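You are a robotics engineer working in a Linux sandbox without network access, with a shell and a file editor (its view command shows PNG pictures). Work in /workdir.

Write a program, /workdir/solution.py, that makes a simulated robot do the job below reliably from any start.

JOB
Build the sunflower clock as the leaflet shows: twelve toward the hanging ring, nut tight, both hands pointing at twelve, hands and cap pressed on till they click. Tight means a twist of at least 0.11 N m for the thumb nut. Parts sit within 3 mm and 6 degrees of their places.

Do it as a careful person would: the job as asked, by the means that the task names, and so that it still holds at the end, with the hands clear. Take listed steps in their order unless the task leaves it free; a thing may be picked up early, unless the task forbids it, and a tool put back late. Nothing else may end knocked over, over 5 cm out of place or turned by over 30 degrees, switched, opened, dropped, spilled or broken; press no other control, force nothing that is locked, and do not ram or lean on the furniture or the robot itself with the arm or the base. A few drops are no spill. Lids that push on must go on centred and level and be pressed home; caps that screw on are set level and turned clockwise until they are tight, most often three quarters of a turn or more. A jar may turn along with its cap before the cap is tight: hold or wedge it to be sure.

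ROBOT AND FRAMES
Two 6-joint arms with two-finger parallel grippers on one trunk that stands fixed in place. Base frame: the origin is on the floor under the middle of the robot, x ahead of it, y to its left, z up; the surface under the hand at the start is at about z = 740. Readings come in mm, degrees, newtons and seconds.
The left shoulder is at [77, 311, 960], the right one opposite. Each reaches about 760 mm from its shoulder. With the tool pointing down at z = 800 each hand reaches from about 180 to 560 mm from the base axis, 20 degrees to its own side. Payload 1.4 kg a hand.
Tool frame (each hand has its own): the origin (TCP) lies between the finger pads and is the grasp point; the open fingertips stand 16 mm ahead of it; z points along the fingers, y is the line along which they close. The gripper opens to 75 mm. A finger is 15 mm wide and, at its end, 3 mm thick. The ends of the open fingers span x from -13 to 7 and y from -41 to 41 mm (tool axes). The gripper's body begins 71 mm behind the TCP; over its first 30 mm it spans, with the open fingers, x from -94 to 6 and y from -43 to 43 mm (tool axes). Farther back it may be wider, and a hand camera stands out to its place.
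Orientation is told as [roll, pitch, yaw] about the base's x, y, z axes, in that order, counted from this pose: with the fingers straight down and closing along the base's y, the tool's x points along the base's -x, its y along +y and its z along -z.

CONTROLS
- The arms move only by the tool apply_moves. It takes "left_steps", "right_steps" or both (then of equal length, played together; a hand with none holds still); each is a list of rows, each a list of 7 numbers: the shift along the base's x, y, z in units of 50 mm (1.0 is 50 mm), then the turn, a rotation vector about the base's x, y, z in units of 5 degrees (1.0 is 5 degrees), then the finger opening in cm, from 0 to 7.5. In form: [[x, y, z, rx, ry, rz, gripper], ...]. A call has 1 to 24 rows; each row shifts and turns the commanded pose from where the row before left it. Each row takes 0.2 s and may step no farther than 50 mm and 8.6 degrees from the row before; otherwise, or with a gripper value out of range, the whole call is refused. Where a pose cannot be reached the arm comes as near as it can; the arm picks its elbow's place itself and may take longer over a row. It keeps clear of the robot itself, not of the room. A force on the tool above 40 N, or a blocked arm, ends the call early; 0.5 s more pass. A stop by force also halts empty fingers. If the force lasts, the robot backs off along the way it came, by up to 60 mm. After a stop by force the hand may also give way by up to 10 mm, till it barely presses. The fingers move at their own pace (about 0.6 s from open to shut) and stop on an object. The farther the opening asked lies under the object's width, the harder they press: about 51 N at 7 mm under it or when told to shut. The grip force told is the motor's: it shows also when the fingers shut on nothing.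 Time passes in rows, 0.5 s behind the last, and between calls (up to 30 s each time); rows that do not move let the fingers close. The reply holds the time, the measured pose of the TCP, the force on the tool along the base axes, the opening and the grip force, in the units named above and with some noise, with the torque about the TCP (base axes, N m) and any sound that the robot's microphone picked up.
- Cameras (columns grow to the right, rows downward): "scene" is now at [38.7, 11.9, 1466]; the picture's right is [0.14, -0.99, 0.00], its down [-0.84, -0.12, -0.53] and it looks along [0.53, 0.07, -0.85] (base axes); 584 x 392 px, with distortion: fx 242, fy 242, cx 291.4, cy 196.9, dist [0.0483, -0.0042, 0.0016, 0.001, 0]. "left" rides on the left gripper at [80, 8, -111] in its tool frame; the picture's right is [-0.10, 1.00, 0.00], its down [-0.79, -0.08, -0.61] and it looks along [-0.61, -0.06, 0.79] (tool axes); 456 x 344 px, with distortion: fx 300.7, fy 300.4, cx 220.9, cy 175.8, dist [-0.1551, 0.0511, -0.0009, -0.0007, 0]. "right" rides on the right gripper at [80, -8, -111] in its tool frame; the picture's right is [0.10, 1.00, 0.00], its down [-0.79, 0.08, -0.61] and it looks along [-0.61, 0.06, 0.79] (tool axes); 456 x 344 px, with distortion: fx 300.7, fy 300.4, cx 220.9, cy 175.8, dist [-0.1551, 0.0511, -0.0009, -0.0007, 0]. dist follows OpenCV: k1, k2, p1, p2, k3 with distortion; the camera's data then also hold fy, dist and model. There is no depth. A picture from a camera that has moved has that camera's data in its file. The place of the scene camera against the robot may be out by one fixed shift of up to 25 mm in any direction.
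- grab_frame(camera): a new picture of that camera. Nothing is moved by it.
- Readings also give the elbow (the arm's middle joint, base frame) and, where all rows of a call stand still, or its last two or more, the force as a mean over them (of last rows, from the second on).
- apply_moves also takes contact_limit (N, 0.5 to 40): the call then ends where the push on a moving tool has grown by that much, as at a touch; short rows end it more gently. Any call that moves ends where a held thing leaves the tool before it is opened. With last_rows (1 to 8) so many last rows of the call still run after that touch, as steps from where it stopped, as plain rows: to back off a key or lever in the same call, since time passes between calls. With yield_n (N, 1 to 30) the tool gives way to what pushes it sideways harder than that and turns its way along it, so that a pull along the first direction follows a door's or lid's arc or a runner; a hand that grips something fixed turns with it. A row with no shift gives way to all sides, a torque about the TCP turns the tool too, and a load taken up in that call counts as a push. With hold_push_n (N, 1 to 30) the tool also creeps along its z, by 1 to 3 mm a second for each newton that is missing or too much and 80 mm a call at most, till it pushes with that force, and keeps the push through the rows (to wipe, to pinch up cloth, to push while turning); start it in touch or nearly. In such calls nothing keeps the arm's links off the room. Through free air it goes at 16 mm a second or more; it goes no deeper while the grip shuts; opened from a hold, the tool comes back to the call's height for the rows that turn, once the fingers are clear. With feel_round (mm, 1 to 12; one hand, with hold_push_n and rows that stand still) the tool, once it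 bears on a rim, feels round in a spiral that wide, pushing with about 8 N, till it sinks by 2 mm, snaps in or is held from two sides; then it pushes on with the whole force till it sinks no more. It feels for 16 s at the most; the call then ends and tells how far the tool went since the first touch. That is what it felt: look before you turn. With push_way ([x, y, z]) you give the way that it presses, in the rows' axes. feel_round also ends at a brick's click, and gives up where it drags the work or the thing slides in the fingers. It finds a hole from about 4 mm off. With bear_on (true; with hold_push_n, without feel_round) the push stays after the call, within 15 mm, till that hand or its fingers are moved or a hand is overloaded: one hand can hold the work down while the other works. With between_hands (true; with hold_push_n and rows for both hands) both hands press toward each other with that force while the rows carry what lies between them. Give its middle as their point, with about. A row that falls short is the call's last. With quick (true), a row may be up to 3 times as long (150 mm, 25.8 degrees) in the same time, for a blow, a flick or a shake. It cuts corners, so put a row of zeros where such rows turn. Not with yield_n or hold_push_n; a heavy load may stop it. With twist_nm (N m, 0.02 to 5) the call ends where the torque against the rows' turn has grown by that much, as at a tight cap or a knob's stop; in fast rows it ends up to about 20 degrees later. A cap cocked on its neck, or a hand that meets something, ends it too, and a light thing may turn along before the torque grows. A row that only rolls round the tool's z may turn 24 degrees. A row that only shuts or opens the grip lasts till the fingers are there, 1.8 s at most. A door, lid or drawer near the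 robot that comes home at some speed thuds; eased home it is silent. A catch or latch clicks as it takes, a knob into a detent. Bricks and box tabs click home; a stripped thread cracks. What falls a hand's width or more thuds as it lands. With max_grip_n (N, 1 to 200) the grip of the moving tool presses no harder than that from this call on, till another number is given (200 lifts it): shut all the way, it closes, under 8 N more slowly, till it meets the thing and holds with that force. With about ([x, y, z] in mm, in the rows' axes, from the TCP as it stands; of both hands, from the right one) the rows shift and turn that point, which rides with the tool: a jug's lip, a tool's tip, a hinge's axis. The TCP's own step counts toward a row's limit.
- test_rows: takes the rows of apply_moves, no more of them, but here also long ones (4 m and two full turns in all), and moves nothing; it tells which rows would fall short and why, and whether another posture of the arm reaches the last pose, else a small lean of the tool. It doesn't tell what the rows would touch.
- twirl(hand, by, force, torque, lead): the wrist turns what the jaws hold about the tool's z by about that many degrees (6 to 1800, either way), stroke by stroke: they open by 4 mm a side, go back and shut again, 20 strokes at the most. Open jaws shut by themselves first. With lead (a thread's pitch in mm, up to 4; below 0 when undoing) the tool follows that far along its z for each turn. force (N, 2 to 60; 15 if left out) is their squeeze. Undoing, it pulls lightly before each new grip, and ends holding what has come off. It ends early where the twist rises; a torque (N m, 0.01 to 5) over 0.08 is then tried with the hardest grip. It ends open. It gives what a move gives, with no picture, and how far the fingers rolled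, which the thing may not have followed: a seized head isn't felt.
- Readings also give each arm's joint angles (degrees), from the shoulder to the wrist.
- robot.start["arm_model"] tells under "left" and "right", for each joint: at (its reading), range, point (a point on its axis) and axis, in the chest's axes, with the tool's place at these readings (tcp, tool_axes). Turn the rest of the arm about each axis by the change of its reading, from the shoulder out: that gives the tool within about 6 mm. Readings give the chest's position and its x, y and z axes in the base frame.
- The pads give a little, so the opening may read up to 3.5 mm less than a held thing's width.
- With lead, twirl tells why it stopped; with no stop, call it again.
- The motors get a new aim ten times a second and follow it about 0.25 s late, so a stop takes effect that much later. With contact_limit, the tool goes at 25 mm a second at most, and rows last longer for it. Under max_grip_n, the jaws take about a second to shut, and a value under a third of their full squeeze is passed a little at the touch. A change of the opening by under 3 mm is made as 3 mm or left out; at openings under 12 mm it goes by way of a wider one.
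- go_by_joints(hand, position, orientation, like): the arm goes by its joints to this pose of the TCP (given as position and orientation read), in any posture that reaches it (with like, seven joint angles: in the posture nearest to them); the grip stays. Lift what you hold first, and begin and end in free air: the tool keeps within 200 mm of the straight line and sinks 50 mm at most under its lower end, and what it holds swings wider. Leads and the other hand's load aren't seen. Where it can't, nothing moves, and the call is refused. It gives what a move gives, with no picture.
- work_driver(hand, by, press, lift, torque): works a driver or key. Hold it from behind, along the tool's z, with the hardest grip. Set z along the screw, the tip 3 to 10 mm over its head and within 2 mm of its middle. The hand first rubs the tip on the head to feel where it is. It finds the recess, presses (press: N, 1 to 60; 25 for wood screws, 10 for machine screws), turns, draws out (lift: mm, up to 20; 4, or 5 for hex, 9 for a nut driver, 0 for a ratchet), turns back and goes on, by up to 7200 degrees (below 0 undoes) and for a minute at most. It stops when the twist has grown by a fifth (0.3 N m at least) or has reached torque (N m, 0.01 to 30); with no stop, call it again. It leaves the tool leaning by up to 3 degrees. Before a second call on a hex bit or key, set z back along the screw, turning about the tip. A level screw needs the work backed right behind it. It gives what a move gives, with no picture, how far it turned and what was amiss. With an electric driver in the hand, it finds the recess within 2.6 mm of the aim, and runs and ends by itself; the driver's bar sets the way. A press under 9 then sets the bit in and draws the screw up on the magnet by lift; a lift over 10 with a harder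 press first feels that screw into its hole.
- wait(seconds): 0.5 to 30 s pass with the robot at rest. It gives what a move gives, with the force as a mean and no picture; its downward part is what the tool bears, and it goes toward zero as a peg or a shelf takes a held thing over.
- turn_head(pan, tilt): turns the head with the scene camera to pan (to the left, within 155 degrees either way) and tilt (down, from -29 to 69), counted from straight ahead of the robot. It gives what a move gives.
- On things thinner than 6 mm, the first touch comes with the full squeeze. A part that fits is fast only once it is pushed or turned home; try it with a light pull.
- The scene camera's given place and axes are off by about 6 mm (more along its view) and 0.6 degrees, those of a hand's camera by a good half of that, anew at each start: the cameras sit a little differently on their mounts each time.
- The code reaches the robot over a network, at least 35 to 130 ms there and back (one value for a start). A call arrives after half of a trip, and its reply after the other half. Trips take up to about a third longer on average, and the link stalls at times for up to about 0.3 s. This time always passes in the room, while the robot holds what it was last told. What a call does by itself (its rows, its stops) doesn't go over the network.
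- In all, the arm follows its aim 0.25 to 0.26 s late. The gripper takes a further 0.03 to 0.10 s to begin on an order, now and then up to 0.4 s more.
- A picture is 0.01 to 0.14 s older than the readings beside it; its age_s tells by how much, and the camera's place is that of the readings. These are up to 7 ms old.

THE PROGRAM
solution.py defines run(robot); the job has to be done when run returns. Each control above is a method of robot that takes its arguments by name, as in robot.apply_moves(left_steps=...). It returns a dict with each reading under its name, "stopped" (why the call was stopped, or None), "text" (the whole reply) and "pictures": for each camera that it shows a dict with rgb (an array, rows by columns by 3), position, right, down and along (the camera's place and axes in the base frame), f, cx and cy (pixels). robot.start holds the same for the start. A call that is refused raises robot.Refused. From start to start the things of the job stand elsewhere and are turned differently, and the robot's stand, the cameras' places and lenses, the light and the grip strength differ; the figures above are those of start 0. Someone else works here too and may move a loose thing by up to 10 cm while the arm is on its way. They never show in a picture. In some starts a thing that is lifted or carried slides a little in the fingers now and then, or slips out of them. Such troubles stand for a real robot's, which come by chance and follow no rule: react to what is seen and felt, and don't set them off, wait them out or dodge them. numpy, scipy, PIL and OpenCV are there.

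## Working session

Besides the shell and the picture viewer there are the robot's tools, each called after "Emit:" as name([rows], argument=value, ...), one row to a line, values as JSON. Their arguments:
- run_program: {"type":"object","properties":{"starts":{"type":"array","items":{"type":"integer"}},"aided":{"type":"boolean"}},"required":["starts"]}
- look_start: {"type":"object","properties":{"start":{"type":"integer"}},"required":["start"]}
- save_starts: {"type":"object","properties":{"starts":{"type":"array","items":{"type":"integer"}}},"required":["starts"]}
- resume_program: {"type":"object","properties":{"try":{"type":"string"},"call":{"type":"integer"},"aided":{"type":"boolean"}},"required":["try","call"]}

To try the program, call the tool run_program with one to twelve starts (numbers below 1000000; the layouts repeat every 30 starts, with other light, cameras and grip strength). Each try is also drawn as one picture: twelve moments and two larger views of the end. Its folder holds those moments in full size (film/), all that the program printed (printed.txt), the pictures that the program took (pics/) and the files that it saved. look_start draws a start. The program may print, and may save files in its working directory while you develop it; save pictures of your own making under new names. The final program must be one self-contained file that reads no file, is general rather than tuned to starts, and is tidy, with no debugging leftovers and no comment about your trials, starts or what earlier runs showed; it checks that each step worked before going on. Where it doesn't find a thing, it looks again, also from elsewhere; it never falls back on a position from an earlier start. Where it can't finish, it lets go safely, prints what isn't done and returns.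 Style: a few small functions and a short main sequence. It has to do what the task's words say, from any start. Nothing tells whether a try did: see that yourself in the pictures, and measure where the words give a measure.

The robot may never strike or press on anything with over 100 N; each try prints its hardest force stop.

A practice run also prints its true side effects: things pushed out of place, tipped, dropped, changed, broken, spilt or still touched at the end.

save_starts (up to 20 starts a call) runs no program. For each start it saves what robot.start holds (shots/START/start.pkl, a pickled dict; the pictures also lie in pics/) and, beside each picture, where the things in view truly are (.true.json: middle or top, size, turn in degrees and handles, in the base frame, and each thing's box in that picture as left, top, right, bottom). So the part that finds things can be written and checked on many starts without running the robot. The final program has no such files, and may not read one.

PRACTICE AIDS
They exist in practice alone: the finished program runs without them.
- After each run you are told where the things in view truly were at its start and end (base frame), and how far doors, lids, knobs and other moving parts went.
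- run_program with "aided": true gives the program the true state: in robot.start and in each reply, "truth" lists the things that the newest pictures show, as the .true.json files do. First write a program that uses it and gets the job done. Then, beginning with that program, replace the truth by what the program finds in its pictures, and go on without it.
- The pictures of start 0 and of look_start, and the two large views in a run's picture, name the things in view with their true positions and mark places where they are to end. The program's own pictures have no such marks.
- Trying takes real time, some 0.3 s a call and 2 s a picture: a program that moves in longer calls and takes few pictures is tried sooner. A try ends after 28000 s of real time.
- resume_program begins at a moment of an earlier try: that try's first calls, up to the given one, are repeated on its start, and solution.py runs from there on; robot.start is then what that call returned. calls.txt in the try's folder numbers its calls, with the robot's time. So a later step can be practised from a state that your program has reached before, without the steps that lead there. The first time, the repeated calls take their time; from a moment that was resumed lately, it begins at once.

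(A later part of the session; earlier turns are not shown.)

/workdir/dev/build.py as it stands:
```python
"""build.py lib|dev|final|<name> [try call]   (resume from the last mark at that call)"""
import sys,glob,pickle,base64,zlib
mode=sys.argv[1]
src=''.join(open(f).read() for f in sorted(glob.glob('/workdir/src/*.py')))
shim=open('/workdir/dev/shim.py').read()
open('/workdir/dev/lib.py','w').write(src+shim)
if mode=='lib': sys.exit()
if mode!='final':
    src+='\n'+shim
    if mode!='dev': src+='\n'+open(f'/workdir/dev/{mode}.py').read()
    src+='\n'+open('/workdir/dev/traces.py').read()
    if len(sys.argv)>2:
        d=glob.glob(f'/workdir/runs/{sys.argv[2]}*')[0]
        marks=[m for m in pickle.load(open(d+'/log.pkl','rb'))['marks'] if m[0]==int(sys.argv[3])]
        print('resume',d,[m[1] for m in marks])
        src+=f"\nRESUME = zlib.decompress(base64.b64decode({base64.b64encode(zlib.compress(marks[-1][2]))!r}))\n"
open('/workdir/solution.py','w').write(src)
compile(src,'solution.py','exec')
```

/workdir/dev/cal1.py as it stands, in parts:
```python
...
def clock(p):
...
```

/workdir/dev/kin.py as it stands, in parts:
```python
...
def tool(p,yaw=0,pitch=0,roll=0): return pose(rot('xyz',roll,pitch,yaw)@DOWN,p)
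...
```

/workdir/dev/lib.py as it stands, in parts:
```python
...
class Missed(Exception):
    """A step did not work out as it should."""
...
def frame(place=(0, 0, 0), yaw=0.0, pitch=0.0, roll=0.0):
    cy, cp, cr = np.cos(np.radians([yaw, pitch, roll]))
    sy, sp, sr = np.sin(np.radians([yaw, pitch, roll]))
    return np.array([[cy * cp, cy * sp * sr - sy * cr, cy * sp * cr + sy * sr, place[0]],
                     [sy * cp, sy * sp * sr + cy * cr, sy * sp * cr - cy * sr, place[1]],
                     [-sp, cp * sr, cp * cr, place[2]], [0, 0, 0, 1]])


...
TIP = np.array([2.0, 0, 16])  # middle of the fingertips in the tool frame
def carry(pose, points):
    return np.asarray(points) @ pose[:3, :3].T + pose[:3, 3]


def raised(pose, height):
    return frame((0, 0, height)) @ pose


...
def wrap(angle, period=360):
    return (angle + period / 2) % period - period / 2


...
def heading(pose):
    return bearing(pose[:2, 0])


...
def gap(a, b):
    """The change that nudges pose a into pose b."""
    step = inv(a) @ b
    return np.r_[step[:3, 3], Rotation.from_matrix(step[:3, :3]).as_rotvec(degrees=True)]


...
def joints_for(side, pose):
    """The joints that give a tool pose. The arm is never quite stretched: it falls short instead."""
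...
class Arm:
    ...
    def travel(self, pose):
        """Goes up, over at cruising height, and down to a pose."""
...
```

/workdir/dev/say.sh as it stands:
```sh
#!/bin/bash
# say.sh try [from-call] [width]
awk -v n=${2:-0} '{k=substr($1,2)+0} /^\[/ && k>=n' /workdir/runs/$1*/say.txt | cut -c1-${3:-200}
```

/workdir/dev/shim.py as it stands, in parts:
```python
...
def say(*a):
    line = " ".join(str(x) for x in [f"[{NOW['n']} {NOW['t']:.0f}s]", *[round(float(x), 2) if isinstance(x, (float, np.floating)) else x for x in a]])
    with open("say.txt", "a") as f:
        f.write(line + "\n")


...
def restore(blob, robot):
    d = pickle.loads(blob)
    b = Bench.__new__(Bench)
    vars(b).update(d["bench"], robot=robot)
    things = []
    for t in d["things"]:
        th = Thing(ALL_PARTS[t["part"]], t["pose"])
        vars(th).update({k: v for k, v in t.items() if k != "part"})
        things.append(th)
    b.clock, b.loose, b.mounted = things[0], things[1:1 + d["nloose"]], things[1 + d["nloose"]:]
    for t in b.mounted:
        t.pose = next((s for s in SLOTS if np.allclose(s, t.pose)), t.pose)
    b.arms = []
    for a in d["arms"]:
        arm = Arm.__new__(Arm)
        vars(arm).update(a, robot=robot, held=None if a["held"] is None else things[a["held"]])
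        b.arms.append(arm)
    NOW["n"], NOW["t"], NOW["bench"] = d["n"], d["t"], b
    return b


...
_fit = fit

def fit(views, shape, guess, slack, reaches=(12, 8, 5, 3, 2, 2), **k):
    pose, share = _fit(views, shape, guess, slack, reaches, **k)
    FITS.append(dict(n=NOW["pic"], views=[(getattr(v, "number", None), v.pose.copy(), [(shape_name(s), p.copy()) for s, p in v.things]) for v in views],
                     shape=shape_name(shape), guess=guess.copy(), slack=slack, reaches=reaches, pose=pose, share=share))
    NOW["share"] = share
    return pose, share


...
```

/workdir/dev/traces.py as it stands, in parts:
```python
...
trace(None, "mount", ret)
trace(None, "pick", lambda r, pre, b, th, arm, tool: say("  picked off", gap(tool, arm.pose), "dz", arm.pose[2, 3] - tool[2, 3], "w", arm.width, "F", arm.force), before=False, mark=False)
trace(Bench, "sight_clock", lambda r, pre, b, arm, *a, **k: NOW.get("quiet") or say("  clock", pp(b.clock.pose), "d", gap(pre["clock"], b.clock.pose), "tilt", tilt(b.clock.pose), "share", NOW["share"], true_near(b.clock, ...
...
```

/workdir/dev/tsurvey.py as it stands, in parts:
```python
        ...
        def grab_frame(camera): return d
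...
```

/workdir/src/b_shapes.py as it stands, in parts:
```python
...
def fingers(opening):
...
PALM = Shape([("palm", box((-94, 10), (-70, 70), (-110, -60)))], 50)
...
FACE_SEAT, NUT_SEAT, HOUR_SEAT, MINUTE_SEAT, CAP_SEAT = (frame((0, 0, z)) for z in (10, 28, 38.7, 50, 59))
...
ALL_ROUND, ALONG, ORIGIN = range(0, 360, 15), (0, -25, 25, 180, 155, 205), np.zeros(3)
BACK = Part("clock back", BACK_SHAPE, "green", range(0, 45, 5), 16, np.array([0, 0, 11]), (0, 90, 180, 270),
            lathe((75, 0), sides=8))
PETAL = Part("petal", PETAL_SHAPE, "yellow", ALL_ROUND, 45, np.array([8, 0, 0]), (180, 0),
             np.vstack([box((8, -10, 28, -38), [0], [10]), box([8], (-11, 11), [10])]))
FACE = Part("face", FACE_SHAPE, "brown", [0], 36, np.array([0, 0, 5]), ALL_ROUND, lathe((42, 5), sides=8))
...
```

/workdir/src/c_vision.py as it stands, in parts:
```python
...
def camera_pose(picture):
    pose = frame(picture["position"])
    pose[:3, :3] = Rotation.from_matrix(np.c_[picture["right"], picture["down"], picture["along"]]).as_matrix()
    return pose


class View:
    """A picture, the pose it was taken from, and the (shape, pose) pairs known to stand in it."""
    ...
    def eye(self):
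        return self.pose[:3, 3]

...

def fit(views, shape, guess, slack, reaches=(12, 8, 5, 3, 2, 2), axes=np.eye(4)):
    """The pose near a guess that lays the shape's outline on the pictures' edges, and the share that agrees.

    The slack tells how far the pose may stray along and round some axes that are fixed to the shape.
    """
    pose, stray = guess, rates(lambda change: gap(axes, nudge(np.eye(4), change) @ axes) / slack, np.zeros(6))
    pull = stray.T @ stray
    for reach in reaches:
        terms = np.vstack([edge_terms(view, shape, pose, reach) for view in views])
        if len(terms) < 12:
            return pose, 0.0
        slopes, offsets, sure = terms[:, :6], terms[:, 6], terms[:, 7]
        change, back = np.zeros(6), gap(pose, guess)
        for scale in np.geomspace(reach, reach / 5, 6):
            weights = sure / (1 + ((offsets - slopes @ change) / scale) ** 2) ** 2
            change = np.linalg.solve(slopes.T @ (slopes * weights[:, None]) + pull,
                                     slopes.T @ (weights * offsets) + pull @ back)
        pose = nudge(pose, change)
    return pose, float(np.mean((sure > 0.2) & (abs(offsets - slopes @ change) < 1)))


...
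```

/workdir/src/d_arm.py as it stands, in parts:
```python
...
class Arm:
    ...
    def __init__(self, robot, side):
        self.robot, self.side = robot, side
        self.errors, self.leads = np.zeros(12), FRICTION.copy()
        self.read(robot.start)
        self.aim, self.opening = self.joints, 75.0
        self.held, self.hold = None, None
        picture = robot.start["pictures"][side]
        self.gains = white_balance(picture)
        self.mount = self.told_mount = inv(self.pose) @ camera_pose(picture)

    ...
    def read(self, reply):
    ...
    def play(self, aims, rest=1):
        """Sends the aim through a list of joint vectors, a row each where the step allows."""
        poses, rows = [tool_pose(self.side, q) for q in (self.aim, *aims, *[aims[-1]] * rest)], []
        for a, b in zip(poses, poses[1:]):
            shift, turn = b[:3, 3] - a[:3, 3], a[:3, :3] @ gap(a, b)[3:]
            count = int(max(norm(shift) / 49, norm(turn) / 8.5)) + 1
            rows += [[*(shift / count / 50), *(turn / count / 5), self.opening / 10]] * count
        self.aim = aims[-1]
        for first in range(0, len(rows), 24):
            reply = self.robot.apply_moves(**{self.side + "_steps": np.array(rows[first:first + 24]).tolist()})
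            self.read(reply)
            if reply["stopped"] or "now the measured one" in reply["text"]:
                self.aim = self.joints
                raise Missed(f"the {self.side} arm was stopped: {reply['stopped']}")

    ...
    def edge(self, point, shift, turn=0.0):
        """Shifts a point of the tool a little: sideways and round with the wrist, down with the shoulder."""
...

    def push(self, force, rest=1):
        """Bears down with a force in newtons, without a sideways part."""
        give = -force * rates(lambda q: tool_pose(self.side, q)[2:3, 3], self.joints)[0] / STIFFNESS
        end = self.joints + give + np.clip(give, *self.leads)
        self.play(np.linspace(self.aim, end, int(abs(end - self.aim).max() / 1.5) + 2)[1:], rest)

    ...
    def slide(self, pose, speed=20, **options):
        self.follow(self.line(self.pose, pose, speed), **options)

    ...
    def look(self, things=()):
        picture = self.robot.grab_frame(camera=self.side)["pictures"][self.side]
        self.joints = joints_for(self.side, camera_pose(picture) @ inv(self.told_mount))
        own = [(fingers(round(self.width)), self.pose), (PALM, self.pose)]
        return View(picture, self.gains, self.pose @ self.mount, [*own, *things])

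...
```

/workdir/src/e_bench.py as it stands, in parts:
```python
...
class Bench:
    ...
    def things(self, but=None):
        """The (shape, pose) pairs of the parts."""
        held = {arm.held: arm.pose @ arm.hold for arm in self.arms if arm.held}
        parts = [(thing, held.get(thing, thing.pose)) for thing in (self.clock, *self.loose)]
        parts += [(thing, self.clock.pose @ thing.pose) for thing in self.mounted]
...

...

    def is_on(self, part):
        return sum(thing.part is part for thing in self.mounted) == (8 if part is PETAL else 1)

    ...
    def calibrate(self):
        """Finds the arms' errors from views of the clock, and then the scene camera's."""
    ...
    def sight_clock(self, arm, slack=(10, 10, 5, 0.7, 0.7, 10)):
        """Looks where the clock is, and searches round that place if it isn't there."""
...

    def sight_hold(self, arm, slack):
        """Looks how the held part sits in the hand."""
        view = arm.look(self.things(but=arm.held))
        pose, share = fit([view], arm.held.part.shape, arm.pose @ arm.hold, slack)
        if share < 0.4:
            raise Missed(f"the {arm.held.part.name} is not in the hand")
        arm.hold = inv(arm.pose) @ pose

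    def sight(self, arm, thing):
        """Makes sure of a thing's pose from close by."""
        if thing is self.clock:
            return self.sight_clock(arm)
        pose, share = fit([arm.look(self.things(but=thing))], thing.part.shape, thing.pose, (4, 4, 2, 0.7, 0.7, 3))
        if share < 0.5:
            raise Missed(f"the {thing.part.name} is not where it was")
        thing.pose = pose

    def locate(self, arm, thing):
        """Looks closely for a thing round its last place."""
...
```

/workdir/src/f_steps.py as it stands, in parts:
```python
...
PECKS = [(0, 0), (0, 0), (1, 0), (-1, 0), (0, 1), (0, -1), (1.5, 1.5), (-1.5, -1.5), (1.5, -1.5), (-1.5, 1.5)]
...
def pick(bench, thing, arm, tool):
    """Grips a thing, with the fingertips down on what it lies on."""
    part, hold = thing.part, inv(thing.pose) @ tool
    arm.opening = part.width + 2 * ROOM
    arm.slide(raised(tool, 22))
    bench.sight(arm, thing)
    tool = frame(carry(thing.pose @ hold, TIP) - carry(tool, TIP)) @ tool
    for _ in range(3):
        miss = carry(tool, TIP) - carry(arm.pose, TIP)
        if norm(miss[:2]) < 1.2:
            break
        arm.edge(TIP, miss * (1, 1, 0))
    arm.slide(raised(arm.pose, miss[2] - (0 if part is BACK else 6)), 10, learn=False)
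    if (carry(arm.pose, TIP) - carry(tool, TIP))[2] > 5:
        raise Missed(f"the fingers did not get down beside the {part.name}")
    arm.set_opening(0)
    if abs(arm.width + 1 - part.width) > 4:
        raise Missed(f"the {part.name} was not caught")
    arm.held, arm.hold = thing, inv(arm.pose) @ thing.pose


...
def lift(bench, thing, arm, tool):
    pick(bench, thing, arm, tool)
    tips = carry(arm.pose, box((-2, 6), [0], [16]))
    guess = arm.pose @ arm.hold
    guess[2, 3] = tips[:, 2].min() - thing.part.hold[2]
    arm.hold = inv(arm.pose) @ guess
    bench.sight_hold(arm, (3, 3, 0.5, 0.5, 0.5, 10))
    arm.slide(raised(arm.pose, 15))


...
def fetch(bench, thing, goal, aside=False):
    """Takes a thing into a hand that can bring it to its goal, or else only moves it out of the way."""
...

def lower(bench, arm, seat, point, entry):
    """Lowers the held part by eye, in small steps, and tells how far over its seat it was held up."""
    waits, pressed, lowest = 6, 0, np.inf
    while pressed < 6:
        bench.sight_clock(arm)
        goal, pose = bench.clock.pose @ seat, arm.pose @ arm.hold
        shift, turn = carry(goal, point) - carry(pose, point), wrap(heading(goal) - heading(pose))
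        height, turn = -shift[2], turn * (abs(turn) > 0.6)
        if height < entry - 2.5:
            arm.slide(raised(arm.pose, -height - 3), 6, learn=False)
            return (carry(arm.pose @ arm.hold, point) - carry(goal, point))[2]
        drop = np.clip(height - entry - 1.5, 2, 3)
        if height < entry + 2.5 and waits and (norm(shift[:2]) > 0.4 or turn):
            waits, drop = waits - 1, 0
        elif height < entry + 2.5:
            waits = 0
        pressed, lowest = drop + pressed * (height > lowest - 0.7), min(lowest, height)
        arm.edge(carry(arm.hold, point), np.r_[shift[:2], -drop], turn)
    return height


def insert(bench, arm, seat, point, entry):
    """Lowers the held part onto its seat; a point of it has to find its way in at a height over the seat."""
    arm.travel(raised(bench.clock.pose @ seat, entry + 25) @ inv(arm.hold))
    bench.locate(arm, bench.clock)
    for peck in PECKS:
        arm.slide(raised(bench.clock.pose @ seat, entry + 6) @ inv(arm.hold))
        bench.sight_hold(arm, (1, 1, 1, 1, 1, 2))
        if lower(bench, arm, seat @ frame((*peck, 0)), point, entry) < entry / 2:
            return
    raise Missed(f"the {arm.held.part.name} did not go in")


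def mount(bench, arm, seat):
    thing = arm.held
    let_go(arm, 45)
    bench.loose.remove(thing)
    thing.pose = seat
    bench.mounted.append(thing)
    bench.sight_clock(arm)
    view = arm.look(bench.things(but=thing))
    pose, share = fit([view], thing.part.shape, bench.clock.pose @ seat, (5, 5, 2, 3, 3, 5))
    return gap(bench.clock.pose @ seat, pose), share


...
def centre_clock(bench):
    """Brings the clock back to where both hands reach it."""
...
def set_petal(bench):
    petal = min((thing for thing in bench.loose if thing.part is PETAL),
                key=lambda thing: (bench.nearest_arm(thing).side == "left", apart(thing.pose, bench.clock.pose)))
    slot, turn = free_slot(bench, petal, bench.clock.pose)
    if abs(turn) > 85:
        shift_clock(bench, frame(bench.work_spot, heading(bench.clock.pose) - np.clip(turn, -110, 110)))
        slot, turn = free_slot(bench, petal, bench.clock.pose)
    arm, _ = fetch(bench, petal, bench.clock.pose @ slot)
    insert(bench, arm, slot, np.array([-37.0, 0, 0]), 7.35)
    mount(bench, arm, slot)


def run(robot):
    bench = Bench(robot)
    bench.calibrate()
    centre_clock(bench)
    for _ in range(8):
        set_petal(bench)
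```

```bash
cd /workdir && python - <<'E'
p='src/e_bench.py';s=open(p).read()
old=s[s.index("    def sight_hold"):s.index("    def sight(self")]
s=s.replace(old,'''    def sight_hold(self, arm, slack=(3, 1, 2, 0.5, 6, 2)):
        """Looks how the held part sits in the hand, where it may slide and turn between the pads."""
        pads = inv(arm.hold) @ frame(TIP - (0, 0, 5))
        pose, share = fit([arm.look(self.things(but=arm.held))], arm.held.part.shape, arm.pose @ arm.hold, slack,
                          (20, 12, 8, 5, 3, 2, 2), pads)
        if share < 0.4:
            raise Missed(f"the {arm.held.part.name} is not in the hand")
        arm.hold = inv(arm.pose) @ pose

''')
open(p,'w').write(s)
p='src/f_steps.py';s=open(p).read()
s=s.replace("bench.sight_hold(arm, (3, 3, 0.5, 0.5, 0.5, 10))","bench.sight_hold(arm, (3, 3, 0.5, 0.5, 1, 10))")
s=s.replace("""    bench.locate(arm, bench.clock)
    for peck in PECKS:
        arm.slide(raised(bench.clock.pose @ seat, entry + 6) @ inv(arm.hold))
        bench.sight_hold(arm, (1, 1, 1, 1, 1, 2))
""","""    bench.sight_hold(arm)
    bench.locate(arm, bench.clock)
    for peck in PECKS:
        arm.slide(raised(bench.clock.pose @ seat, entry + 6) @ inv(arm.hold))
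        bench.sight_hold(arm)
""")
open(p,'w').write(s)
p='src/d_arm.py';s=open(p).read()
s=s.replace("""        self.held, self.hold = None, None
""","""        self.held, self.hold, self.picture = None, None, None
""")
s=s.replace("""        self.aim = aims[-1]
        for first""","""        self.aim, self.picture = aims[-1], None
        for first""")
s=s.replace("""        picture = self.robot.grab_frame(camera=self.side)["pictures"][self.side]
        self.joints = joints_for(self.side, camera_pose(picture) @ inv(self.told_mount))
        own = [(fingers(round(self.width)), self.pose), (PALM, self.pose)]
        return View(picture, self.gains""","""        self.picture = self.picture or self.robot.grab_frame(camera=self.side)["pictures"][self.side]
        self.joints = joints_for(self.side, camera_pose(self.picture) @ inv(self.told_mount))
        own = [(fingers(round(self.width)), self.pose), (PALM, self.pose)]
        return View(self.picture, self.gains""")
open(p,'w').write(s)
p='dev/shim.py';s=open(p).read()
s=s.replace("""if k != "robot"}, "held\"""","""if k not in ("robot", "picture")}, "held\"""")
s=s.replace("vars(arm).update(a, robot=robot, held","vars(arm).update(a, robot=robot, picture=None, held")
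open(p,'w').write(s)
E
python dev/build.py e2 015 55
```

```text
resume /workdir/runs/015_start0 ['set_petal', 'fetch']
```

Emit:
resume_program(try="015_start0", call=55, aided=true)

```text
start 0: the program ran to its end; ended at 111 s after 9 calls; force stops 0; side effects: sc petal5 is still touched; picture: runs/017_start0/film.png
truly, at the start (base frame, mm): clock back middle [546.0, 107.0, 794.0], turned -90.0 degrees; wooden petal middle [350.0, 313.0, 751.0], turned 137.0 degrees; wooden petal middle [330.0, 401.0, 750.0], turned 1.0 degrees; wooden petal middle [565.0, 330.0, 754.0], turned 90.0 degrees; wooden petal middle [640.0, 330.0, 754.0], turned 90.0 degrees; wooden petal middle [447.0, -310.0, 754.0], turned -60.0 degrees; wooden petal middle [409.0, -93.0, 754.0], turned 107.0 degrees; wooden petal middle [561.0, 504.0, 754.0], turned -82.0 degrees; wooden petal middle [688.0, 460.0, 754.0], turned -3.0 degrees; seed face middle [608.0, -134.0, 758.0], turned -90.0 degrees; thumb nut middle [485.0, 437.0, 753.0], turned -90.0 degrees; hour hand middle [438.0, -228.0, 753.0], turned -90.0 degrees; minute hand middle [558.0, -254.0, 753.0], turned -90.0 degrees; end cap middle [434.0, 357.0, 755.0], turned 126.0 degrees; sunflower clock parts board middle [534.0, 107.0, 744.0], turned -90.0 degrees; sponge middle [485.0, -555.0, 896.0]
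truly, at the end (base frame, mm): clock back middle [475.0, 31.0, 794.0], turned -86.0 degrees; wooden petal middle [350.0, 313.0, 751.0], turned 137.0 degrees; wooden petal middle [330.0, 401.0, 750.0], turned 1.0 degrees; wooden petal middle [565.0, 330.0, 754.0], turned 90.0 degrees; wooden petal middle [640.0, 330.0, 754.0], turned 90.0 degrees; wooden petal middle [297.0, -140.0, 745.0], turned -90.0 degrees; wooden petal middle [560.0, 504.0, 754.0], turned -82.0 degrees; wooden petal middle [688.0, 460.0, 754.0], turned -3.0 degrees; seed face middle [608.0, -134.0, 758.0], turned -90.0 degrees; thumb nut middle [485.0, 437.0, 753.0], turned -90.0 degrees; minute hand middle [558.0, -254.0, 753.0], turned -90.0 degrees; end cap middle [434.0, 357.0, 755.0], turned 126.0 degrees; sunflower clock parts board middle [534.0, 107.0, 744.0], turned -90.0 degrees
File "solution.py", line 1289, in g
    r = f(*a, **k)
  File "solution.py", line 1018, in lift
    bench.sight_hold(arm, (3, 3, 0.5, 0.5, 1, 10))
    ~~~~~~~~~~~~~~~~^^^^^^^^^^^^^^^^^^^^^^^^^^^^^^
  File "solution.py", line 1289, in g
    r = f(*a, **k)
  File "solution.py", line 817, in sight_hold
    pose, share = fit([arm.look(self.things(but=arm.held))], arm.held.part.shape, arm.pose @ arm.hold, slack,
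                  ~~~^^^^^^^^^^^^^^^^^^^^^^^^^^^^^^^^^^^^^^^^^^^^^^^^^^^^^^^^^^^^^^^^^^^^^^^^^^^^^^^^^^^^^^^^
                      (20, 12, 8, 5, 3, 2, 2), pads)
                      ^^^^^^^^^^^^^^^^^^^^^^^^^^^^^^
TypeError: fit() takes from 4 to 5 positional arguments but 6 were given

calls 64 sim 111.2 real 15 cpu 1
```

```bash
cd /workdir && dev/say.sh 017 0 210
```

```text
[55 96s] set_petal 
[55 96s] fetch  petal[ 264.2 -143.7  742.   -89.7] [474.8 -54.5 775.  -64.7]
[58 105s]   located petal[ 265.3 -143.3  741.3  -89.6] tilt 0.06 true [299.0, -140.0, 745.0] -89.0 tilt 0
[58 105s]   -> set R tool[ 265.3 -152.1  758.1   90.4] lean 10 to[474.8 -54.5 775.  -64.7]
[58 105s] lift  petal[ 265.3 -143.3  741.3  -89.6] R [ 265.3 -152.1  758.1  -89.6]
[60 107s]   sight petal[ 265.3 -145.3  741.3  -90. ] 0.99
[61 108s]      edge [ 1.58 -0.56 -0.  ] 0.0 z -9.5 sh 0.99 lag [-0.4  1.1  0.4 -0.7 -0.4  0.6] F [-0.9  1.1  3.2]
[63 111s]   picked off [ 4.6  2.4  0.9 -0.3  0.8 -0.1] dz -1.66 w 43.7 F [-3.8 -1.  13. ]
[64 111s] Traceback (most recent call last):
```

```bash
cd /workdir && python - <<'E'
p='dev/shim.py';s=open(p).read()
s=s.replace("reaches=(12, 8, 5, 3, 2, 2), **k):\n    pose, share = _fit(views, shape, guess, slack, reaches, **k)","reaches=(12, 8, 5, 3, 2, 2), axes=np.eye(4)):\n    pose, share = _fit(views, shape, guess, slack, reaches, axes)")
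s=s.replace("reaches=reaches, pose=pose","reaches=reaches, axes=axes, pose=pose")
open(p,'w').write(s)
p='src/d_arm.py';s=open(p).read()
s=s.replace('''    def push(self''','''    def settle(self, point, place, tolerance=0.8):
        """Edges a point of the tool to a place near it, and no higher than it is."""
        for _ in range(5):
            miss = place - carry(self.pose, point)
            if norm(miss[:2]) < tolerance and miss[2] > -2:
                return
            self.edge(point, np.r_[miss[:2], min(miss[2], 0)])

    def push(self''')
open(p,'w').write(s)
p='src/f_steps.py';s=open(p).read()
old=s[s.index("    tool = frame(carry(thing.pose @ hold, TIP)"):s.index("        raise Missed(f\"the fingers did not get down")]
s=s.replace(old,'''    place = carry(thing.pose @ hold, TIP)
    arm.settle(TIP, place + (0, 0, 4))
    arm.edge(TIP, (place - carry(arm.pose, TIP)) * (0, 0, 1) - (0, 0, 0 if part is BACK else 4))
    if (carry(arm.pose, TIP) - place)[2] > 4:
''')
open(p,'w').write(s)
p='dev/traces.py';s=open(p).read()
s=s.replace('''say("  picked off", gap(tool, arm.pose), "dz", arm.pose[2, 3] - tool[2, 3], "w"''','''say("  picked at", carry(inv(th.pose) @ arm.pose, TIP), "w"''')
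open(p,'w').write(s)
E
python dev/build.py e2 015 55
```

```text
resume /workdir/runs/015_start0 ['set_petal', 'fetch']
```

Emit:
resume_program(try="015_start0", call=55, aided=true)

```text
start 0: the program ran to its end; ended at 203 s after 91 calls; force stops 0; side effects: none; picture: runs/018_start0/film.png
truly, at the start (base frame, mm): clock back middle [546.0, 107.0, 794.0], turned -90.0 degrees; wooden petal middle [350.0, 313.0, 751.0], turned 137.0 degrees; wooden petal middle [330.0, 401.0, 750.0], turned 1.0 degrees; wooden petal middle [565.0, 330.0, 754.0], turned 90.0 degrees; wooden petal middle [640.0, 330.0, 754.0], turned 90.0 degrees; wooden petal middle [447.0, -310.0, 754.0], turned -60.0 degrees; wooden petal middle [409.0, -93.0, 754.0], turned 107.0 degrees; wooden petal middle [561.0, 504.0, 754.0], turned -82.0 degrees; wooden petal middle [688.0, 460.0, 754.0], turned -3.0 degrees; seed face middle [608.0, -134.0, 758.0], turned -90.0 degrees; thumb nut middle [485.0, 437.0, 753.0], turned -90.0 degrees; hour hand middle [438.0, -228.0, 753.0], turned -90.0 degrees; minute hand middle [558.0, -254.0, 753.0], turned -90.0 degrees; end cap middle [434.0, 357.0, 755.0], turned 126.0 degrees; sunflower clock parts board middle [534.0, 107.0, 744.0], turned -90.0 degrees; sponge middle [485.0, -555.0, 896.0]
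truly, at the end (base frame, mm): clock back middle [474.0, 31.0, 794.0], turned -86.0 degrees; wooden petal middle [350.0, 313.0, 751.0], turned 137.0 degrees; wooden petal middle [330.0, 401.0, 750.0], turned 1.0 degrees; wooden petal middle [565.0, 330.0, 754.0], turned 90.0 degrees; wooden petal middle [640.0, 330.0, 754.0], turned 90.0 degrees; wooden petal middle [436.0, -50.0, 778.0], turned -108.0 degrees; wooden petal middle [500.0, -46.0, 778.0], turned -63.0 degrees; wooden petal middle [560.0, 504.0, 754.0], turned -82.0 degrees; wooden petal middle [688.0, 460.0, 754.0], turned -3.0 degrees; seed face middle [608.0, -134.0, 758.0], turned -90.0 degrees; thumb nut middle [485.0, 437.0, 753.0], turned -90.0 degrees; hour hand middle [438.0, -228.0, 753.0], turned -90.0 degrees; minute hand middle [558.0, -254.0, 753.0], turned -90.0 degrees; end cap middle [434.0, 357.0, 755.0], turned 126.0 degrees; sunflower clock parts board middle [534.0, 107.0, 744.0], turned -90.0 degrees; sunflower clock leaflet middle [825.0, 117.0, 873.0], turned -89.0 degrees
calls 146 sim 203.2 real 141 cpu 7
```

```bash
cd /workdir && dev/say.sh 018 0 210
```

```text
[55 96s] set_petal 
[55 96s] fetch  petal[ 264.2 -143.7  742.   -89.7] [474.8 -54.5 775.  -64.7]
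[58 104s]   located petal[ 265.5 -143.   741.2  -89.5] tilt 0.06 true [299.0, -140.0, 745.0] -89.0 tilt 0
[58 104s]   -> set R tool[ 265.6 -151.8  758.    90.5] lean 10 to[474.8 -54.5 775.  -64.7]
[58 104s] lift  petal[ 265.5 -143.   741.2  -89.5] R [ 265.6 -151.8  758.   -89.5]
[60 107s]   sight petal[ 265.8 -145.2  741.4  -90. ] 0.98
[61 108s]      edge [  2.53  -0.6  -16.76] 0.0 z -27.89 sh 0.98 lag [-0.3  0.9  0.  -1.2 -0.7  0.5] F [-0.6  1.3  2.2]
[62 108s]      edge [4.3  1.86 0.  ] 0.0 z -28.35 sh 0.98 lag [-0.1  0.9  0.  -0.9 -1.   0.3] F [-2.2 -0.3  2.7]
[63 109s]      edge [-1.06 -0.49  0.  ] 0.0 z -28.32 sh 0.98 lag [-0.3  0.9  0.1  0.9  0.5  0.5] F [-0.3  0.1  2. ]
[64 110s]      edge [-0.48 -2.29  0.  ] 0.0 z -28.35 sh 0.98 lag [-0.3  0.9  0.   0.9 -0.7  0.5] F [-1.5  0.9  1.7]
[65 111s]      edge [ 1.22 -0.65  0.  ] 0.0 z -28.92 sh 0.98 lag [-0.2  0.7  0.  -0.2 -0.8  0.4] F [0.2 0.5 2.5]
[66 112s]      edge [-0.   -0.   -5.99] 0.0 z -31.85 sh 0.98 lag [-0.2  1.5 -0.  -0.9 -0.8  0.4] F [-1.4 -0.9  9.2]
[67 113s]   picked at [ 7.6  1.  -0.4] w 43.7 F [-4.4 -1.4  9. ]
[68 113s]   hold [-5.2  0.1 17.9] d [ 0.2  0.8 -0.   0.1 -0.3  0.5] share 1.0 at [ 266.5 -146.4  740.1  -89.4] tilt 0.15 true [300.0, -140.0, 745.0] -88.0 tilt 0
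[69 114s] insert  R [ 32.5 -78.3   0.  -67.5] [-37.   0.   0.] 7.35
[71 119s]   hold [-4.8  0.1 17.4] d [ 0.5  0.   0.4  0.  -0.   0. ] share 0.85 at [473.2 -55.6 805.9 -64.5] tilt 0.34 true [496.0, -44.0, 813.0] -63.0 tilt 1
[71 119s]   clock [441.5  19.8 771.9   2.8] d [ 2.9 -2.5 -2.6  1.2  0.3 -0. ] tilt 0.92 share 0.86 true [475.0, 31.0, 794.0] -86.0 tilt 0
[71 119s]   errors [-2.9  1.4  0.5  9.   2.7  2.2 -1.8  3.6  3.6  3.6  2.3  2.3] clock [440.4  19.1 772.1   2.6] tilt 0.61
[71 119s]   located clock back[440.4  19.1 772.1   2.6] tilt 0.61 true [475.0, 31.0, 794.0] -86.0 tilt 0
[73 121s]   hold [-4.8  0.1 17.4] d [ 0.  0.  0. -0.  0. -0.] share 0.84 at [477.2 -57.3 789.  -64.7] tilt 0.91 true [502.0, -45.0, 797.0] -63.0 tilt 0
[74 122s]      edge [-1.48 -0.26 -3.  ] -0.0 z 11.26 sh 0.89 lag [-0.5  1.9 -0.7  0.8  0.9  0.6] F [-5.4 -3.1  0.5]
[76 123s]      edge [-0.24  0.12 -3.  ] -0.0 z 6.68 sh 0.9 lag [-0.4  1.7 -0.7 -0.4  0.9  0.5] F [-4.4 -2.1  1.4]
[78 124s]      edge [ 1.65  0.71 -2.  ] -0.0 z 5.02 sh 0.88 lag [-0.4  1.8 -0.6 -0.4 -0.2  0.5] F [-3.5 -1.1  1.4]
[80 124s]      edge [-0.16 -0.34 -2.  ] -0.0 z 4.45 sh 0.9 lag [-0.4  1.9 -0.6 -0.2 -0.3  0.5] F [-2.9 -0.2  1.5]
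[82 126s]      edge [-1.21 -0.77 -2.  ] -0.0 z 1.61 sh 0.89 lag [-0.4  1.9 -0.7  0.7 -0.4  0.5] F [-3.3 -1.6  2.1]
[84 127s]   lower -> 0.16
[84 127s] mount  R [ 32.5 -78.3   0.  -67.5]
[87 130s]   clock [440.5  17.8 774.9   3. ] d [ 1.8 -0.   4.7 -0.  -0.1  0.3] tilt 0.43 share 0.84 true [474.0, 31.0, 794.0] -86.0 tilt 0
[87 130s]   -> ([ 0.3 -0.3  0.2  0.3  0.   0.1] 0.95)
[87 130s] set_petal 
[87 130s] fetch  petal[ 436.8 -323.5  743.4  -59.8] [ 412.1  -62.2  774.8 -109.5]
[90 138s]   located petal[ 406.8 -323.   746.   -61.7] tilt 0.58 true [447.0, -310.0, 754.0] -60.0 tilt 0
[92 143s]   located petal[ 405.4 -322.2  747.1  -61.4] tilt 1.0 true [447.0, -310.0, 754.0] -60.0 tilt 0
[92 143s]   -> move R tool[ 409.1 -328.5  763.8  -61.3] lean 10 to[ 295.  -349.7  740.    90. ]
[92 143s] lift  petal[ 405.4 -322.2  747.1  -61.4] R [ 409.1 -328.5  763.8  118.7]
[94 145s]   sight petal[ 404.6 -320.7  746.6  -61.1] 1.0
[95 146s]      edge [ -1.26   0.77 -17.54] 0.0 z -23.4 sh 1.0 lag [-0.2  1.   0.2 -0.4  0.7  0.6] F [0.6 1.3 1.1]
[96 146s]      edge [3.66 0.43 0.  ] 0.0 z -24.22 sh 1.0 lag [-0.2  1.   0.1 -0.6  0.7  0.5] F [-2.4 -0.1  2.8]
[97 147s]      edge [ 1.91 -0.04  0.  ] 0.0 z -24.23 sh 1.0 lag [-0.2  1.   0.1 -0.4  0.7  0.6] F [-0.8  0.6  1. ]
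[98 148s]      edge [-0.89  0.16  0.  ] 0.0 z -24.18 sh 1.0 lag [-0.2  1.   0.1  1.1  0.6  0.5] F [-0.6  1.2  2.7]
[99 149s]      edge [-1.23  0.04  0.  ] 0.0 z -24.15 sh 1.0 lag [-0.2  1.   0.   0.9  0.5  0.5] F [-2.4  1.5  2.4]
[100 150s]      edge [ 0.   -0.   -5.59] 0.0 z -26.72 sh 1.0 lag [-0.2  1.6 -0.  -0.9  0.6  0.5] F [-4.6  0.8  5.3]
[101 151s]   picked at [ 7.7  0.6 -0.6] w 43.7 F [-1.4  0.9  4.2]
[102 151s]   hold [ 9.7 -0.  15.3] d [-0.   0.6  0.2 -0.1  0.4  1.1] share 0.99 at [ 405.8 -319.8  745.6  -60. ] tilt 1.44 true [449.0, -309.0, 754.0] -59.0 tilt 0
[103 152s] set_down R [ 295.  -349.7  740.    90. ]
[111 172s]   located petal[ 295.3 -350.   741.6   89.9] tilt 0.26 true [339.0, -344.0, 745.0] 91.0 tilt 0
[111 172s]   -> set R tool[ 295.4 -341.1  758.3  -90.1] lean 10 to[ 412.1  -62.2  774.8 -109.5]
[111 172s] lift  petal[ 295.3 -350.   741.6   89.9] R [ 295.4 -341.1  758.3   89.9]
[113 174s]   sight petal[ 294.7 -347.6  741.1   90.2] 0.98
[114 175s]      edge [ -1.16   0.97 -17.3 ] 0.0 z -27.86 sh 0.98 lag [ 0.1  0.7  0.3 -0.7  0.5 -0.7] F [ 0.1 -0.1  2.7]
[115 176s]      edge [ 5.1 -0.6  0. ] 0.0 z -28.09 sh 0.98 lag [ 0.1  0.6  0.3 -0.9  0.7 -0.7] F [-0.8 -0.4  2.9]
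[116 176s]      edge [0.74 0.46 0.  ] 0.0 z -28.26 sh 0.98 lag [ 0.2  0.6  0.3 -0.6  0.8 -0.7] F [-1.2  0.1  2.3]
[117 177s]      edge [-0.68  0.94  0.  ] 0.0 z -28.64 sh 0.98 lag [ 0.2  0.5  0.3  0.8  0.8 -0.8] F [-0.6 -0.5  2. ]
[118 178s]      edge [-0.    0.   -6.58] 0.0 z -32.47 sh 0.98 lag [ 0.2  1.3  0.2 -1.3  0.8 -0.7] F [-2.9 -0.2  8.2]
[119 179s]   picked at [ 7.8 -2.  -0.8] w 43.7 F [-1.6  0.4  6.6]
[120 179s]   hold [-6.2  0.  18.1] d [-0.7 -2.  -0.1 -0.1 -0.5 -1.4] share 0.9 at [ 297.7 -348.1  739.9   88.8] tilt 0.07 true [343.0, -344.0, 745.0] 90.0 tilt 0
[121 180s] insert  R [ -32.5  -78.3    0.  -112.5] [-37.   0.   0.] 7.35
[124 190s]   hold [-6.  -0.  17.7] d [ 0.3  0.   0.3  0.1 -0.1 -0.1] share 0.88 at [ 412.2  -64.4  810.3 -109.7] tilt 0.35 true [443.0, -56.0, 817.0] -109.0 tilt 1
[124 190s]   clock [433.3  21.4 772.    3.4] d [-7.   3.9 -3.   0.2 -0.1  0.4] tilt 0.48 share 0.9 true [474.0, 31.0, 794.0] -86.0 tilt 0
[124 190s]   errors [-3.   1.4  0.5  9.2  2.9  2.1 -1.8  3.6  3.6  3.6  2.2  2.3] clock [433.   21.2 772.2   3.3] tilt 0.38
[124 190s]   located clock back[433.   21.2 772.2   3.3] tilt 0.38 true [474.0, 31.0, 794.0] -86.0 tilt 0
[126 192s]   hold [-5.9  0.  17.6] d [ 0.1 -0.   0.1  0.1  0.   0.1] share 0.95 at [ 406.9  -62.   788.  -109.5] tilt 0.65 true [439.0, -54.0, 795.0] -108.0 tilt 1
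[127 192s]      edge [-2.92  3.73 -3.  ] 0.0 z 10.53 sh 0.91 lag [ 0.7  1.2  0.1 -0.5  1.2 -0.9] F [-1.6 -2.   1.9]
[129 193s]      edge [ 0.36  1.82 -3.  ] 0.0 z 8.88 sh 0.9 lag [ 0.7  1.4  0.  -0.6  1.  -0.8] F [-1.  -2.6  2.2]
[131 194s]      edge [ 1.11 -0.8  -2.  ] 0.0 z 5.57 sh 0.88 lag [ 0.7  1.2  0.1 -0.6 -0.7 -0.7] F [-0.3 -2.9  2.1]
[133 195s]      edge [ 1.13 -1.08  0.  ] 0.0 z 5.63 sh 0.88 lag [ 0.7  1.1  0.2 -0.3 -0.8 -0.7] F [0.  0.2 2.8]
[135 196s]      edge [-0.78 -1.59  0.  ] 0.0 z 4.67 sh 0.86 lag [ 0.6  1.1 -0.   0.7 -0.9 -0.7] F [1.7 0.7 1.4]
[137 197s]      edge [-0.52 -0.64  0.  ] 0.0 z 3.97 sh 0.82 lag [ 0.6  1.1 -0.1  0.9 -0.8 -0.7] F [ 1.2 -0.6  1.4]
[139 198s]      edge [-0.23  0.22 -2.  ] 0.0 z 4.01 sh 0.8 lag [ 0.6  1.4 -0.2 -0.4  0.6 -0.7] F [ 0.3 -1.3  1.2]
[141 199s]      edge [-0.44 -0.   -2.  ] 0.0 z 1.96 sh 0.78 lag [ 0.6  1.3 -0.2 -0.3  0.7 -0.7] F [-1.4 -1.4  1.8]
[143 200s]   lower -> 0.38
[143 200s] mount  R [ -32.5  -78.3    0.  -112.5]
[146 203s]   clock [433.8  21.2 775.5   3.3] d [ 1.8 -0.2  3.8 -0.2 -0.3 -0. ] tilt 0.16 share 0.88 true [474.0, 31.0, 794.0] -86.0 tilt 0
[146 203s]   -> ([-0.2 -0.   0.1  0.4  0.  -0.1] 0.99)
```

```bash
cd /workdir && ls runs/018*/ runs/018*/film | head -40; python -c "
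import cv2
im=cv2.imread('/workdir/runs/018_start0/film.png');print(im.shape)"
```

```text
runs/018_start0/:
calls.txt
film
film.png
log.pkl
pics
printed.txt
say.txt
solution.py

runs/018_start0/film:
00_96s.png
01_104s.png
02_110s.png
03_119s.png
04_126s.png
05_136s.png
06_152s.png
07_162s.png
08_172s.png
09_186s.png
10_195s.png
11_203s.png
(1000, 1280, 3)
```

View /workdir/runs/018_start0/film.png

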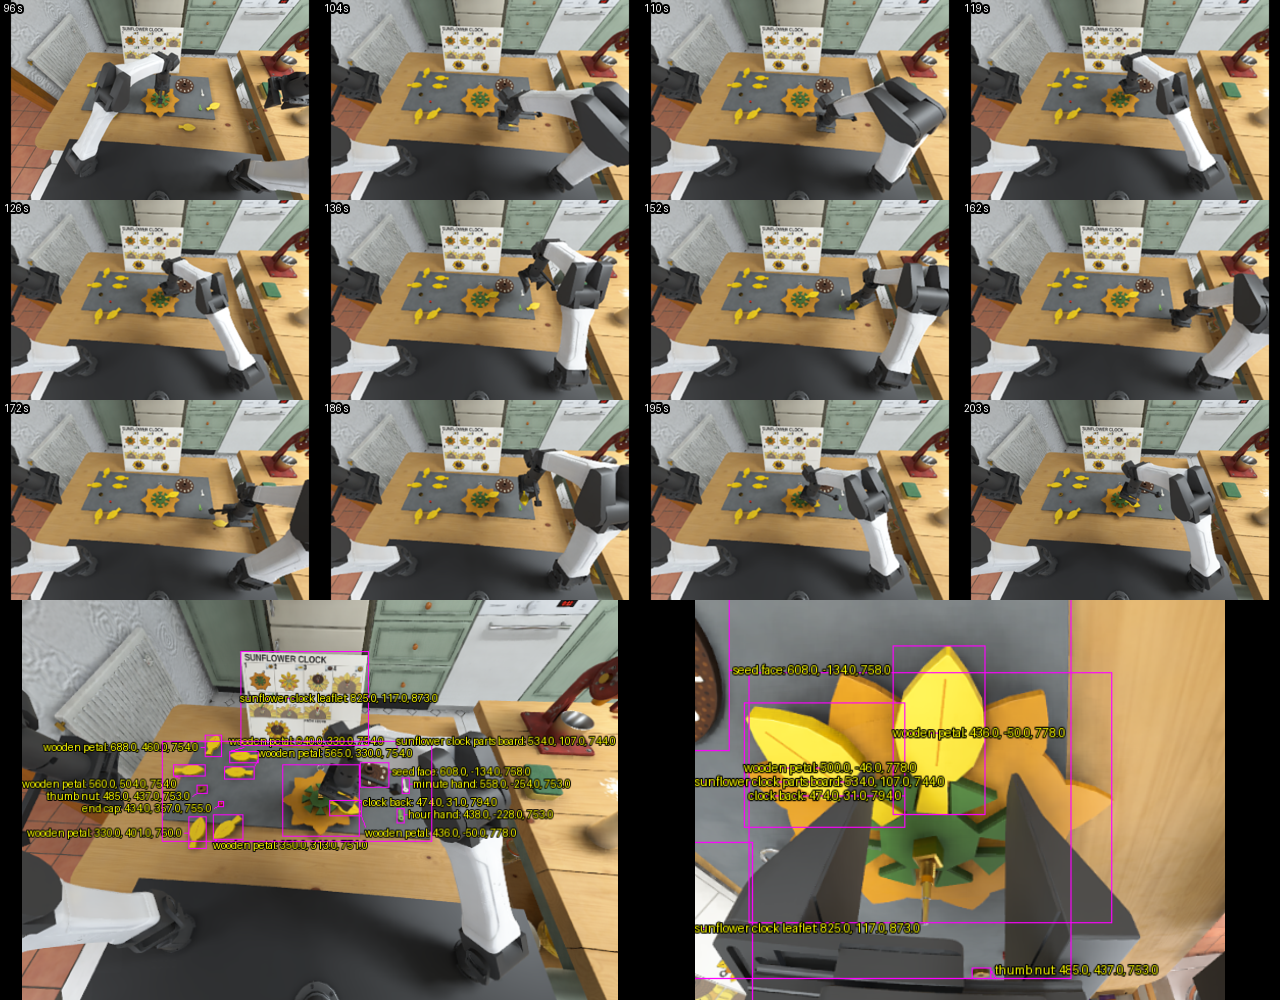

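```bash
cd /workdir && (head -3; echo; tail -3) < runs/018*/calls.txt | cut -c1-150; tail -2 runs/018*/calls.txt | cut -c1-150; python - <<'E'
p='src/f_steps.py';s=open(p).read()
old=s[s.index("def lower("):s.index("def mount(")]
s=s.replace(old,'''def lower(bench, arm, seat, point, entry, tolerance):
    """Lowers the held part by eye, in small steps, and tells whether it got in at a height over its seat."""
    waits, pressed, lowest = 6, 0, np.inf
    while pressed < 6:
        bench.sight_clock(arm)
        goal, pose = bench.clock.pose @ seat, arm.pose @ arm.hold
        shift, turn = carry(goal, point) - carry(pose, point), wrap(heading(goal) - heading(pose))
        height, turn = -shift[2], turn * (abs(turn) > 0.8 and len(arm.held.part.turns) > 1)
        if height < entry - 2.5:
            return True
        drop = np.clip((height - entry) * 0.6, 2, 10)
        if height < entry + 2.5 and waits and (norm(shift[:2]) > tolerance or turn):
            waits, drop = waits - 1, 0
        elif height < entry + 2.5:
            waits = 0
        pressed, lowest = min(drop, 3) + pressed * (height > lowest - 0.7), min(lowest, height)
        arm.edge(carry(arm.hold, point), np.r_[shift[:2], -drop], turn)
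    return False


def insert(bench, arm, seat, entries, point=ORIGIN):
    """Lowers the held part onto its seat; a point of it has to find its way in at each (height, tolerance)."""
    def over(height):
        return raised(bench.clock.pose @ seat, height) @ inv(arm.hold)

    arm.travel(over(entries[0][0] + 22))
    bench.sight_hold(arm)
    bench.locate(arm, bench.clock)
    arm.slide(over(entries[0][0] + 7))
    for entry, tolerance in entries:
        for peck in PECKS:
            bench.sight_hold(arm)
            if lower(bench, arm, seat @ frame((*peck, 0)), point, entry, tolerance):
                break
            arm.slide(over(entry + 5))
        else:
            raise Missed(f"the {arm.held.part.name} did not go in")
    arm.slide(raised(arm.pose, (over(-3) - arm.pose)[2, 3]), 6, learn=False)


''')
s=s.replace("insert(bench, arm, slot, np.array([-37.0, 0, 0]), 7.35)","insert(bench, arm, slot, [(7.35, 0.5)], np.array([-37.0, 0, 0]))")
s=s.replace('''def run(robot):''','''def set_face(bench):
    arm, _ = fetch(bench, bench.find(FACE), bench.clock.pose @ FACE_SEAT)
    insert(bench, arm, FACE_SEAT, [(56, 2), (13, 0.4)])
    mount(bench, arm, FACE_SEAT)


def run(robot):''')
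open(p,'w').write(s)
p='src/e_bench.py';s=open(p).read()
s=s.replace('''    def is_on(''','''    def find(self, part):
        return next(thing for thing in self.loose if thing.part is part)

    def is_on(''')
open(p,'w').write(s)
E
cat > dev/e2.py <<'E'
def main(bench):
    if bench.clock.pose is None:
        bench.calibrate()
        centre_clock(bench)
    while not bench.is_on(PETAL):
        set_petal(bench)
    set_face(bench)
E
python dev/build.py e2 018 146
```

```text
1 1.1 s turn_head
2 2.9 s apply_moves
3 5.8 s apply_moves

144 201.6 s apply_moves
145 203.2 s apply_moves
146 203.2 s grab_frame
145 203.2 s apply_moves
146 203.2 s grab_frame
resume /workdir/runs/018_start0 ['end']
```

Emit:
resume_program(try="018_start0", call=146, aided=true)

```text
start 0: the program ran to its end; ended at 337 s after 200 calls; force stops 0; side effects: sc petal2 is still touched; picture: runs/019_start0/film.png
truly, at the start (base frame, mm): clock back middle [546.0, 107.0, 794.0], turned -90.0 degrees; wooden petal middle [350.0, 313.0, 751.0], turned 137.0 degrees; wooden petal middle [330.0, 401.0, 750.0], turned 1.0 degrees; wooden petal middle [565.0, 330.0, 754.0], turned 90.0 degrees; wooden petal middle [640.0, 330.0, 754.0], turned 90.0 degrees; wooden petal middle [447.0, -310.0, 754.0], turned -60.0 degrees; wooden petal middle [409.0, -93.0, 754.0], turned 107.0 degrees; wooden petal middle [561.0, 504.0, 754.0], turned -82.0 degrees; wooden petal middle [688.0, 460.0, 754.0], turned -3.0 degrees; seed face middle [608.0, -134.0, 758.0], turned -90.0 degrees; thumb nut middle [485.0, 437.0, 753.0], turned -90.0 degrees; hour hand middle [438.0, -228.0, 753.0], turned -90.0 degrees; minute hand middle [558.0, -254.0, 753.0], turned -90.0 degrees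; end cap middle [434.0, 357.0, 755.0], turned 126.0 degrees; sunflower clock parts board middle [534.0, 107.0, 744.0], turned -90.0 degrees; sponge middle [485.0, -555.0, 896.0]
truly, at the end (base frame, mm): clock back middle [474.0, 31.0, 794.0], turned -86.0 degrees; wooden petal middle [488.0, 111.0, 778.0], turned 72.0 degrees; wooden petal middle [330.0, 401.0, 750.0], turned 1.0 degrees; wooden petal middle [423.0, 105.0, 788.0], turned 117.0 degrees; wooden petal middle [436.0, -49.0, 778.0], turned -108.0 degrees; wooden petal middle [500.0, -46.0, 778.0], turned -63.0 degrees; seed face middle [608.0, -134.0, 758.0], turned -90.0 degrees; hour hand middle [438.0, -228.0, 753.0], turned -90.0 degrees; minute hand middle [558.0, -254.0, 753.0], turned -90.0 degrees; end cap middle [434.0, 357.0, 755.0], turned 126.0 degrees; sunflower clock parts board middle [534.0, 107.0, 744.0], turned -90.0 degrees; coffee bean beaker middle [340.0, -650.0, 920.0], turned 90.0 degrees; sponge middle [485.0, -555.0, 896.0]; sunflower clock leaflet middle [825.0, 117.0, 873.0], turned -89.0 degrees
all last):
  File "solution.py", line 1393, in run
    main(restore(RESUME, robot) if RESUME else Bench(robot))
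    ~~~~^^^^^^^^^^^^^^^^^^^^^^^^^^^^^^^^^^^^^^^^^^^^^^^^^^^^
  File "solution.py", line 1358, in main
    set_petal(bench)
    ~~~~~~~~~^^^^^^^
  File "solution.py", line 1308, in g
    r = f(*a, **k)
  File "solution.py", line 1158, in set_petal
    insert(bench, arm, slot, [(7.35, 0.5)], np.array([-37.0, 0, 0]))
    ~~~~~~^^^^^^^^^^^^^^^^^^^^^^^^^^^^^^^^^^^^^^^^^^^^^^^^^^^^^^^^^^
  File "solution.py", line 1308, in g
    r = f(*a, **k)
  File "solution.py", line 1110, in insert
    raise Missed(f"the {arm.held.part.name} did not go in")
<run_path>.Missed: the petal did not go in

calls 346 sim 337.4 real 232 cpu 17
```

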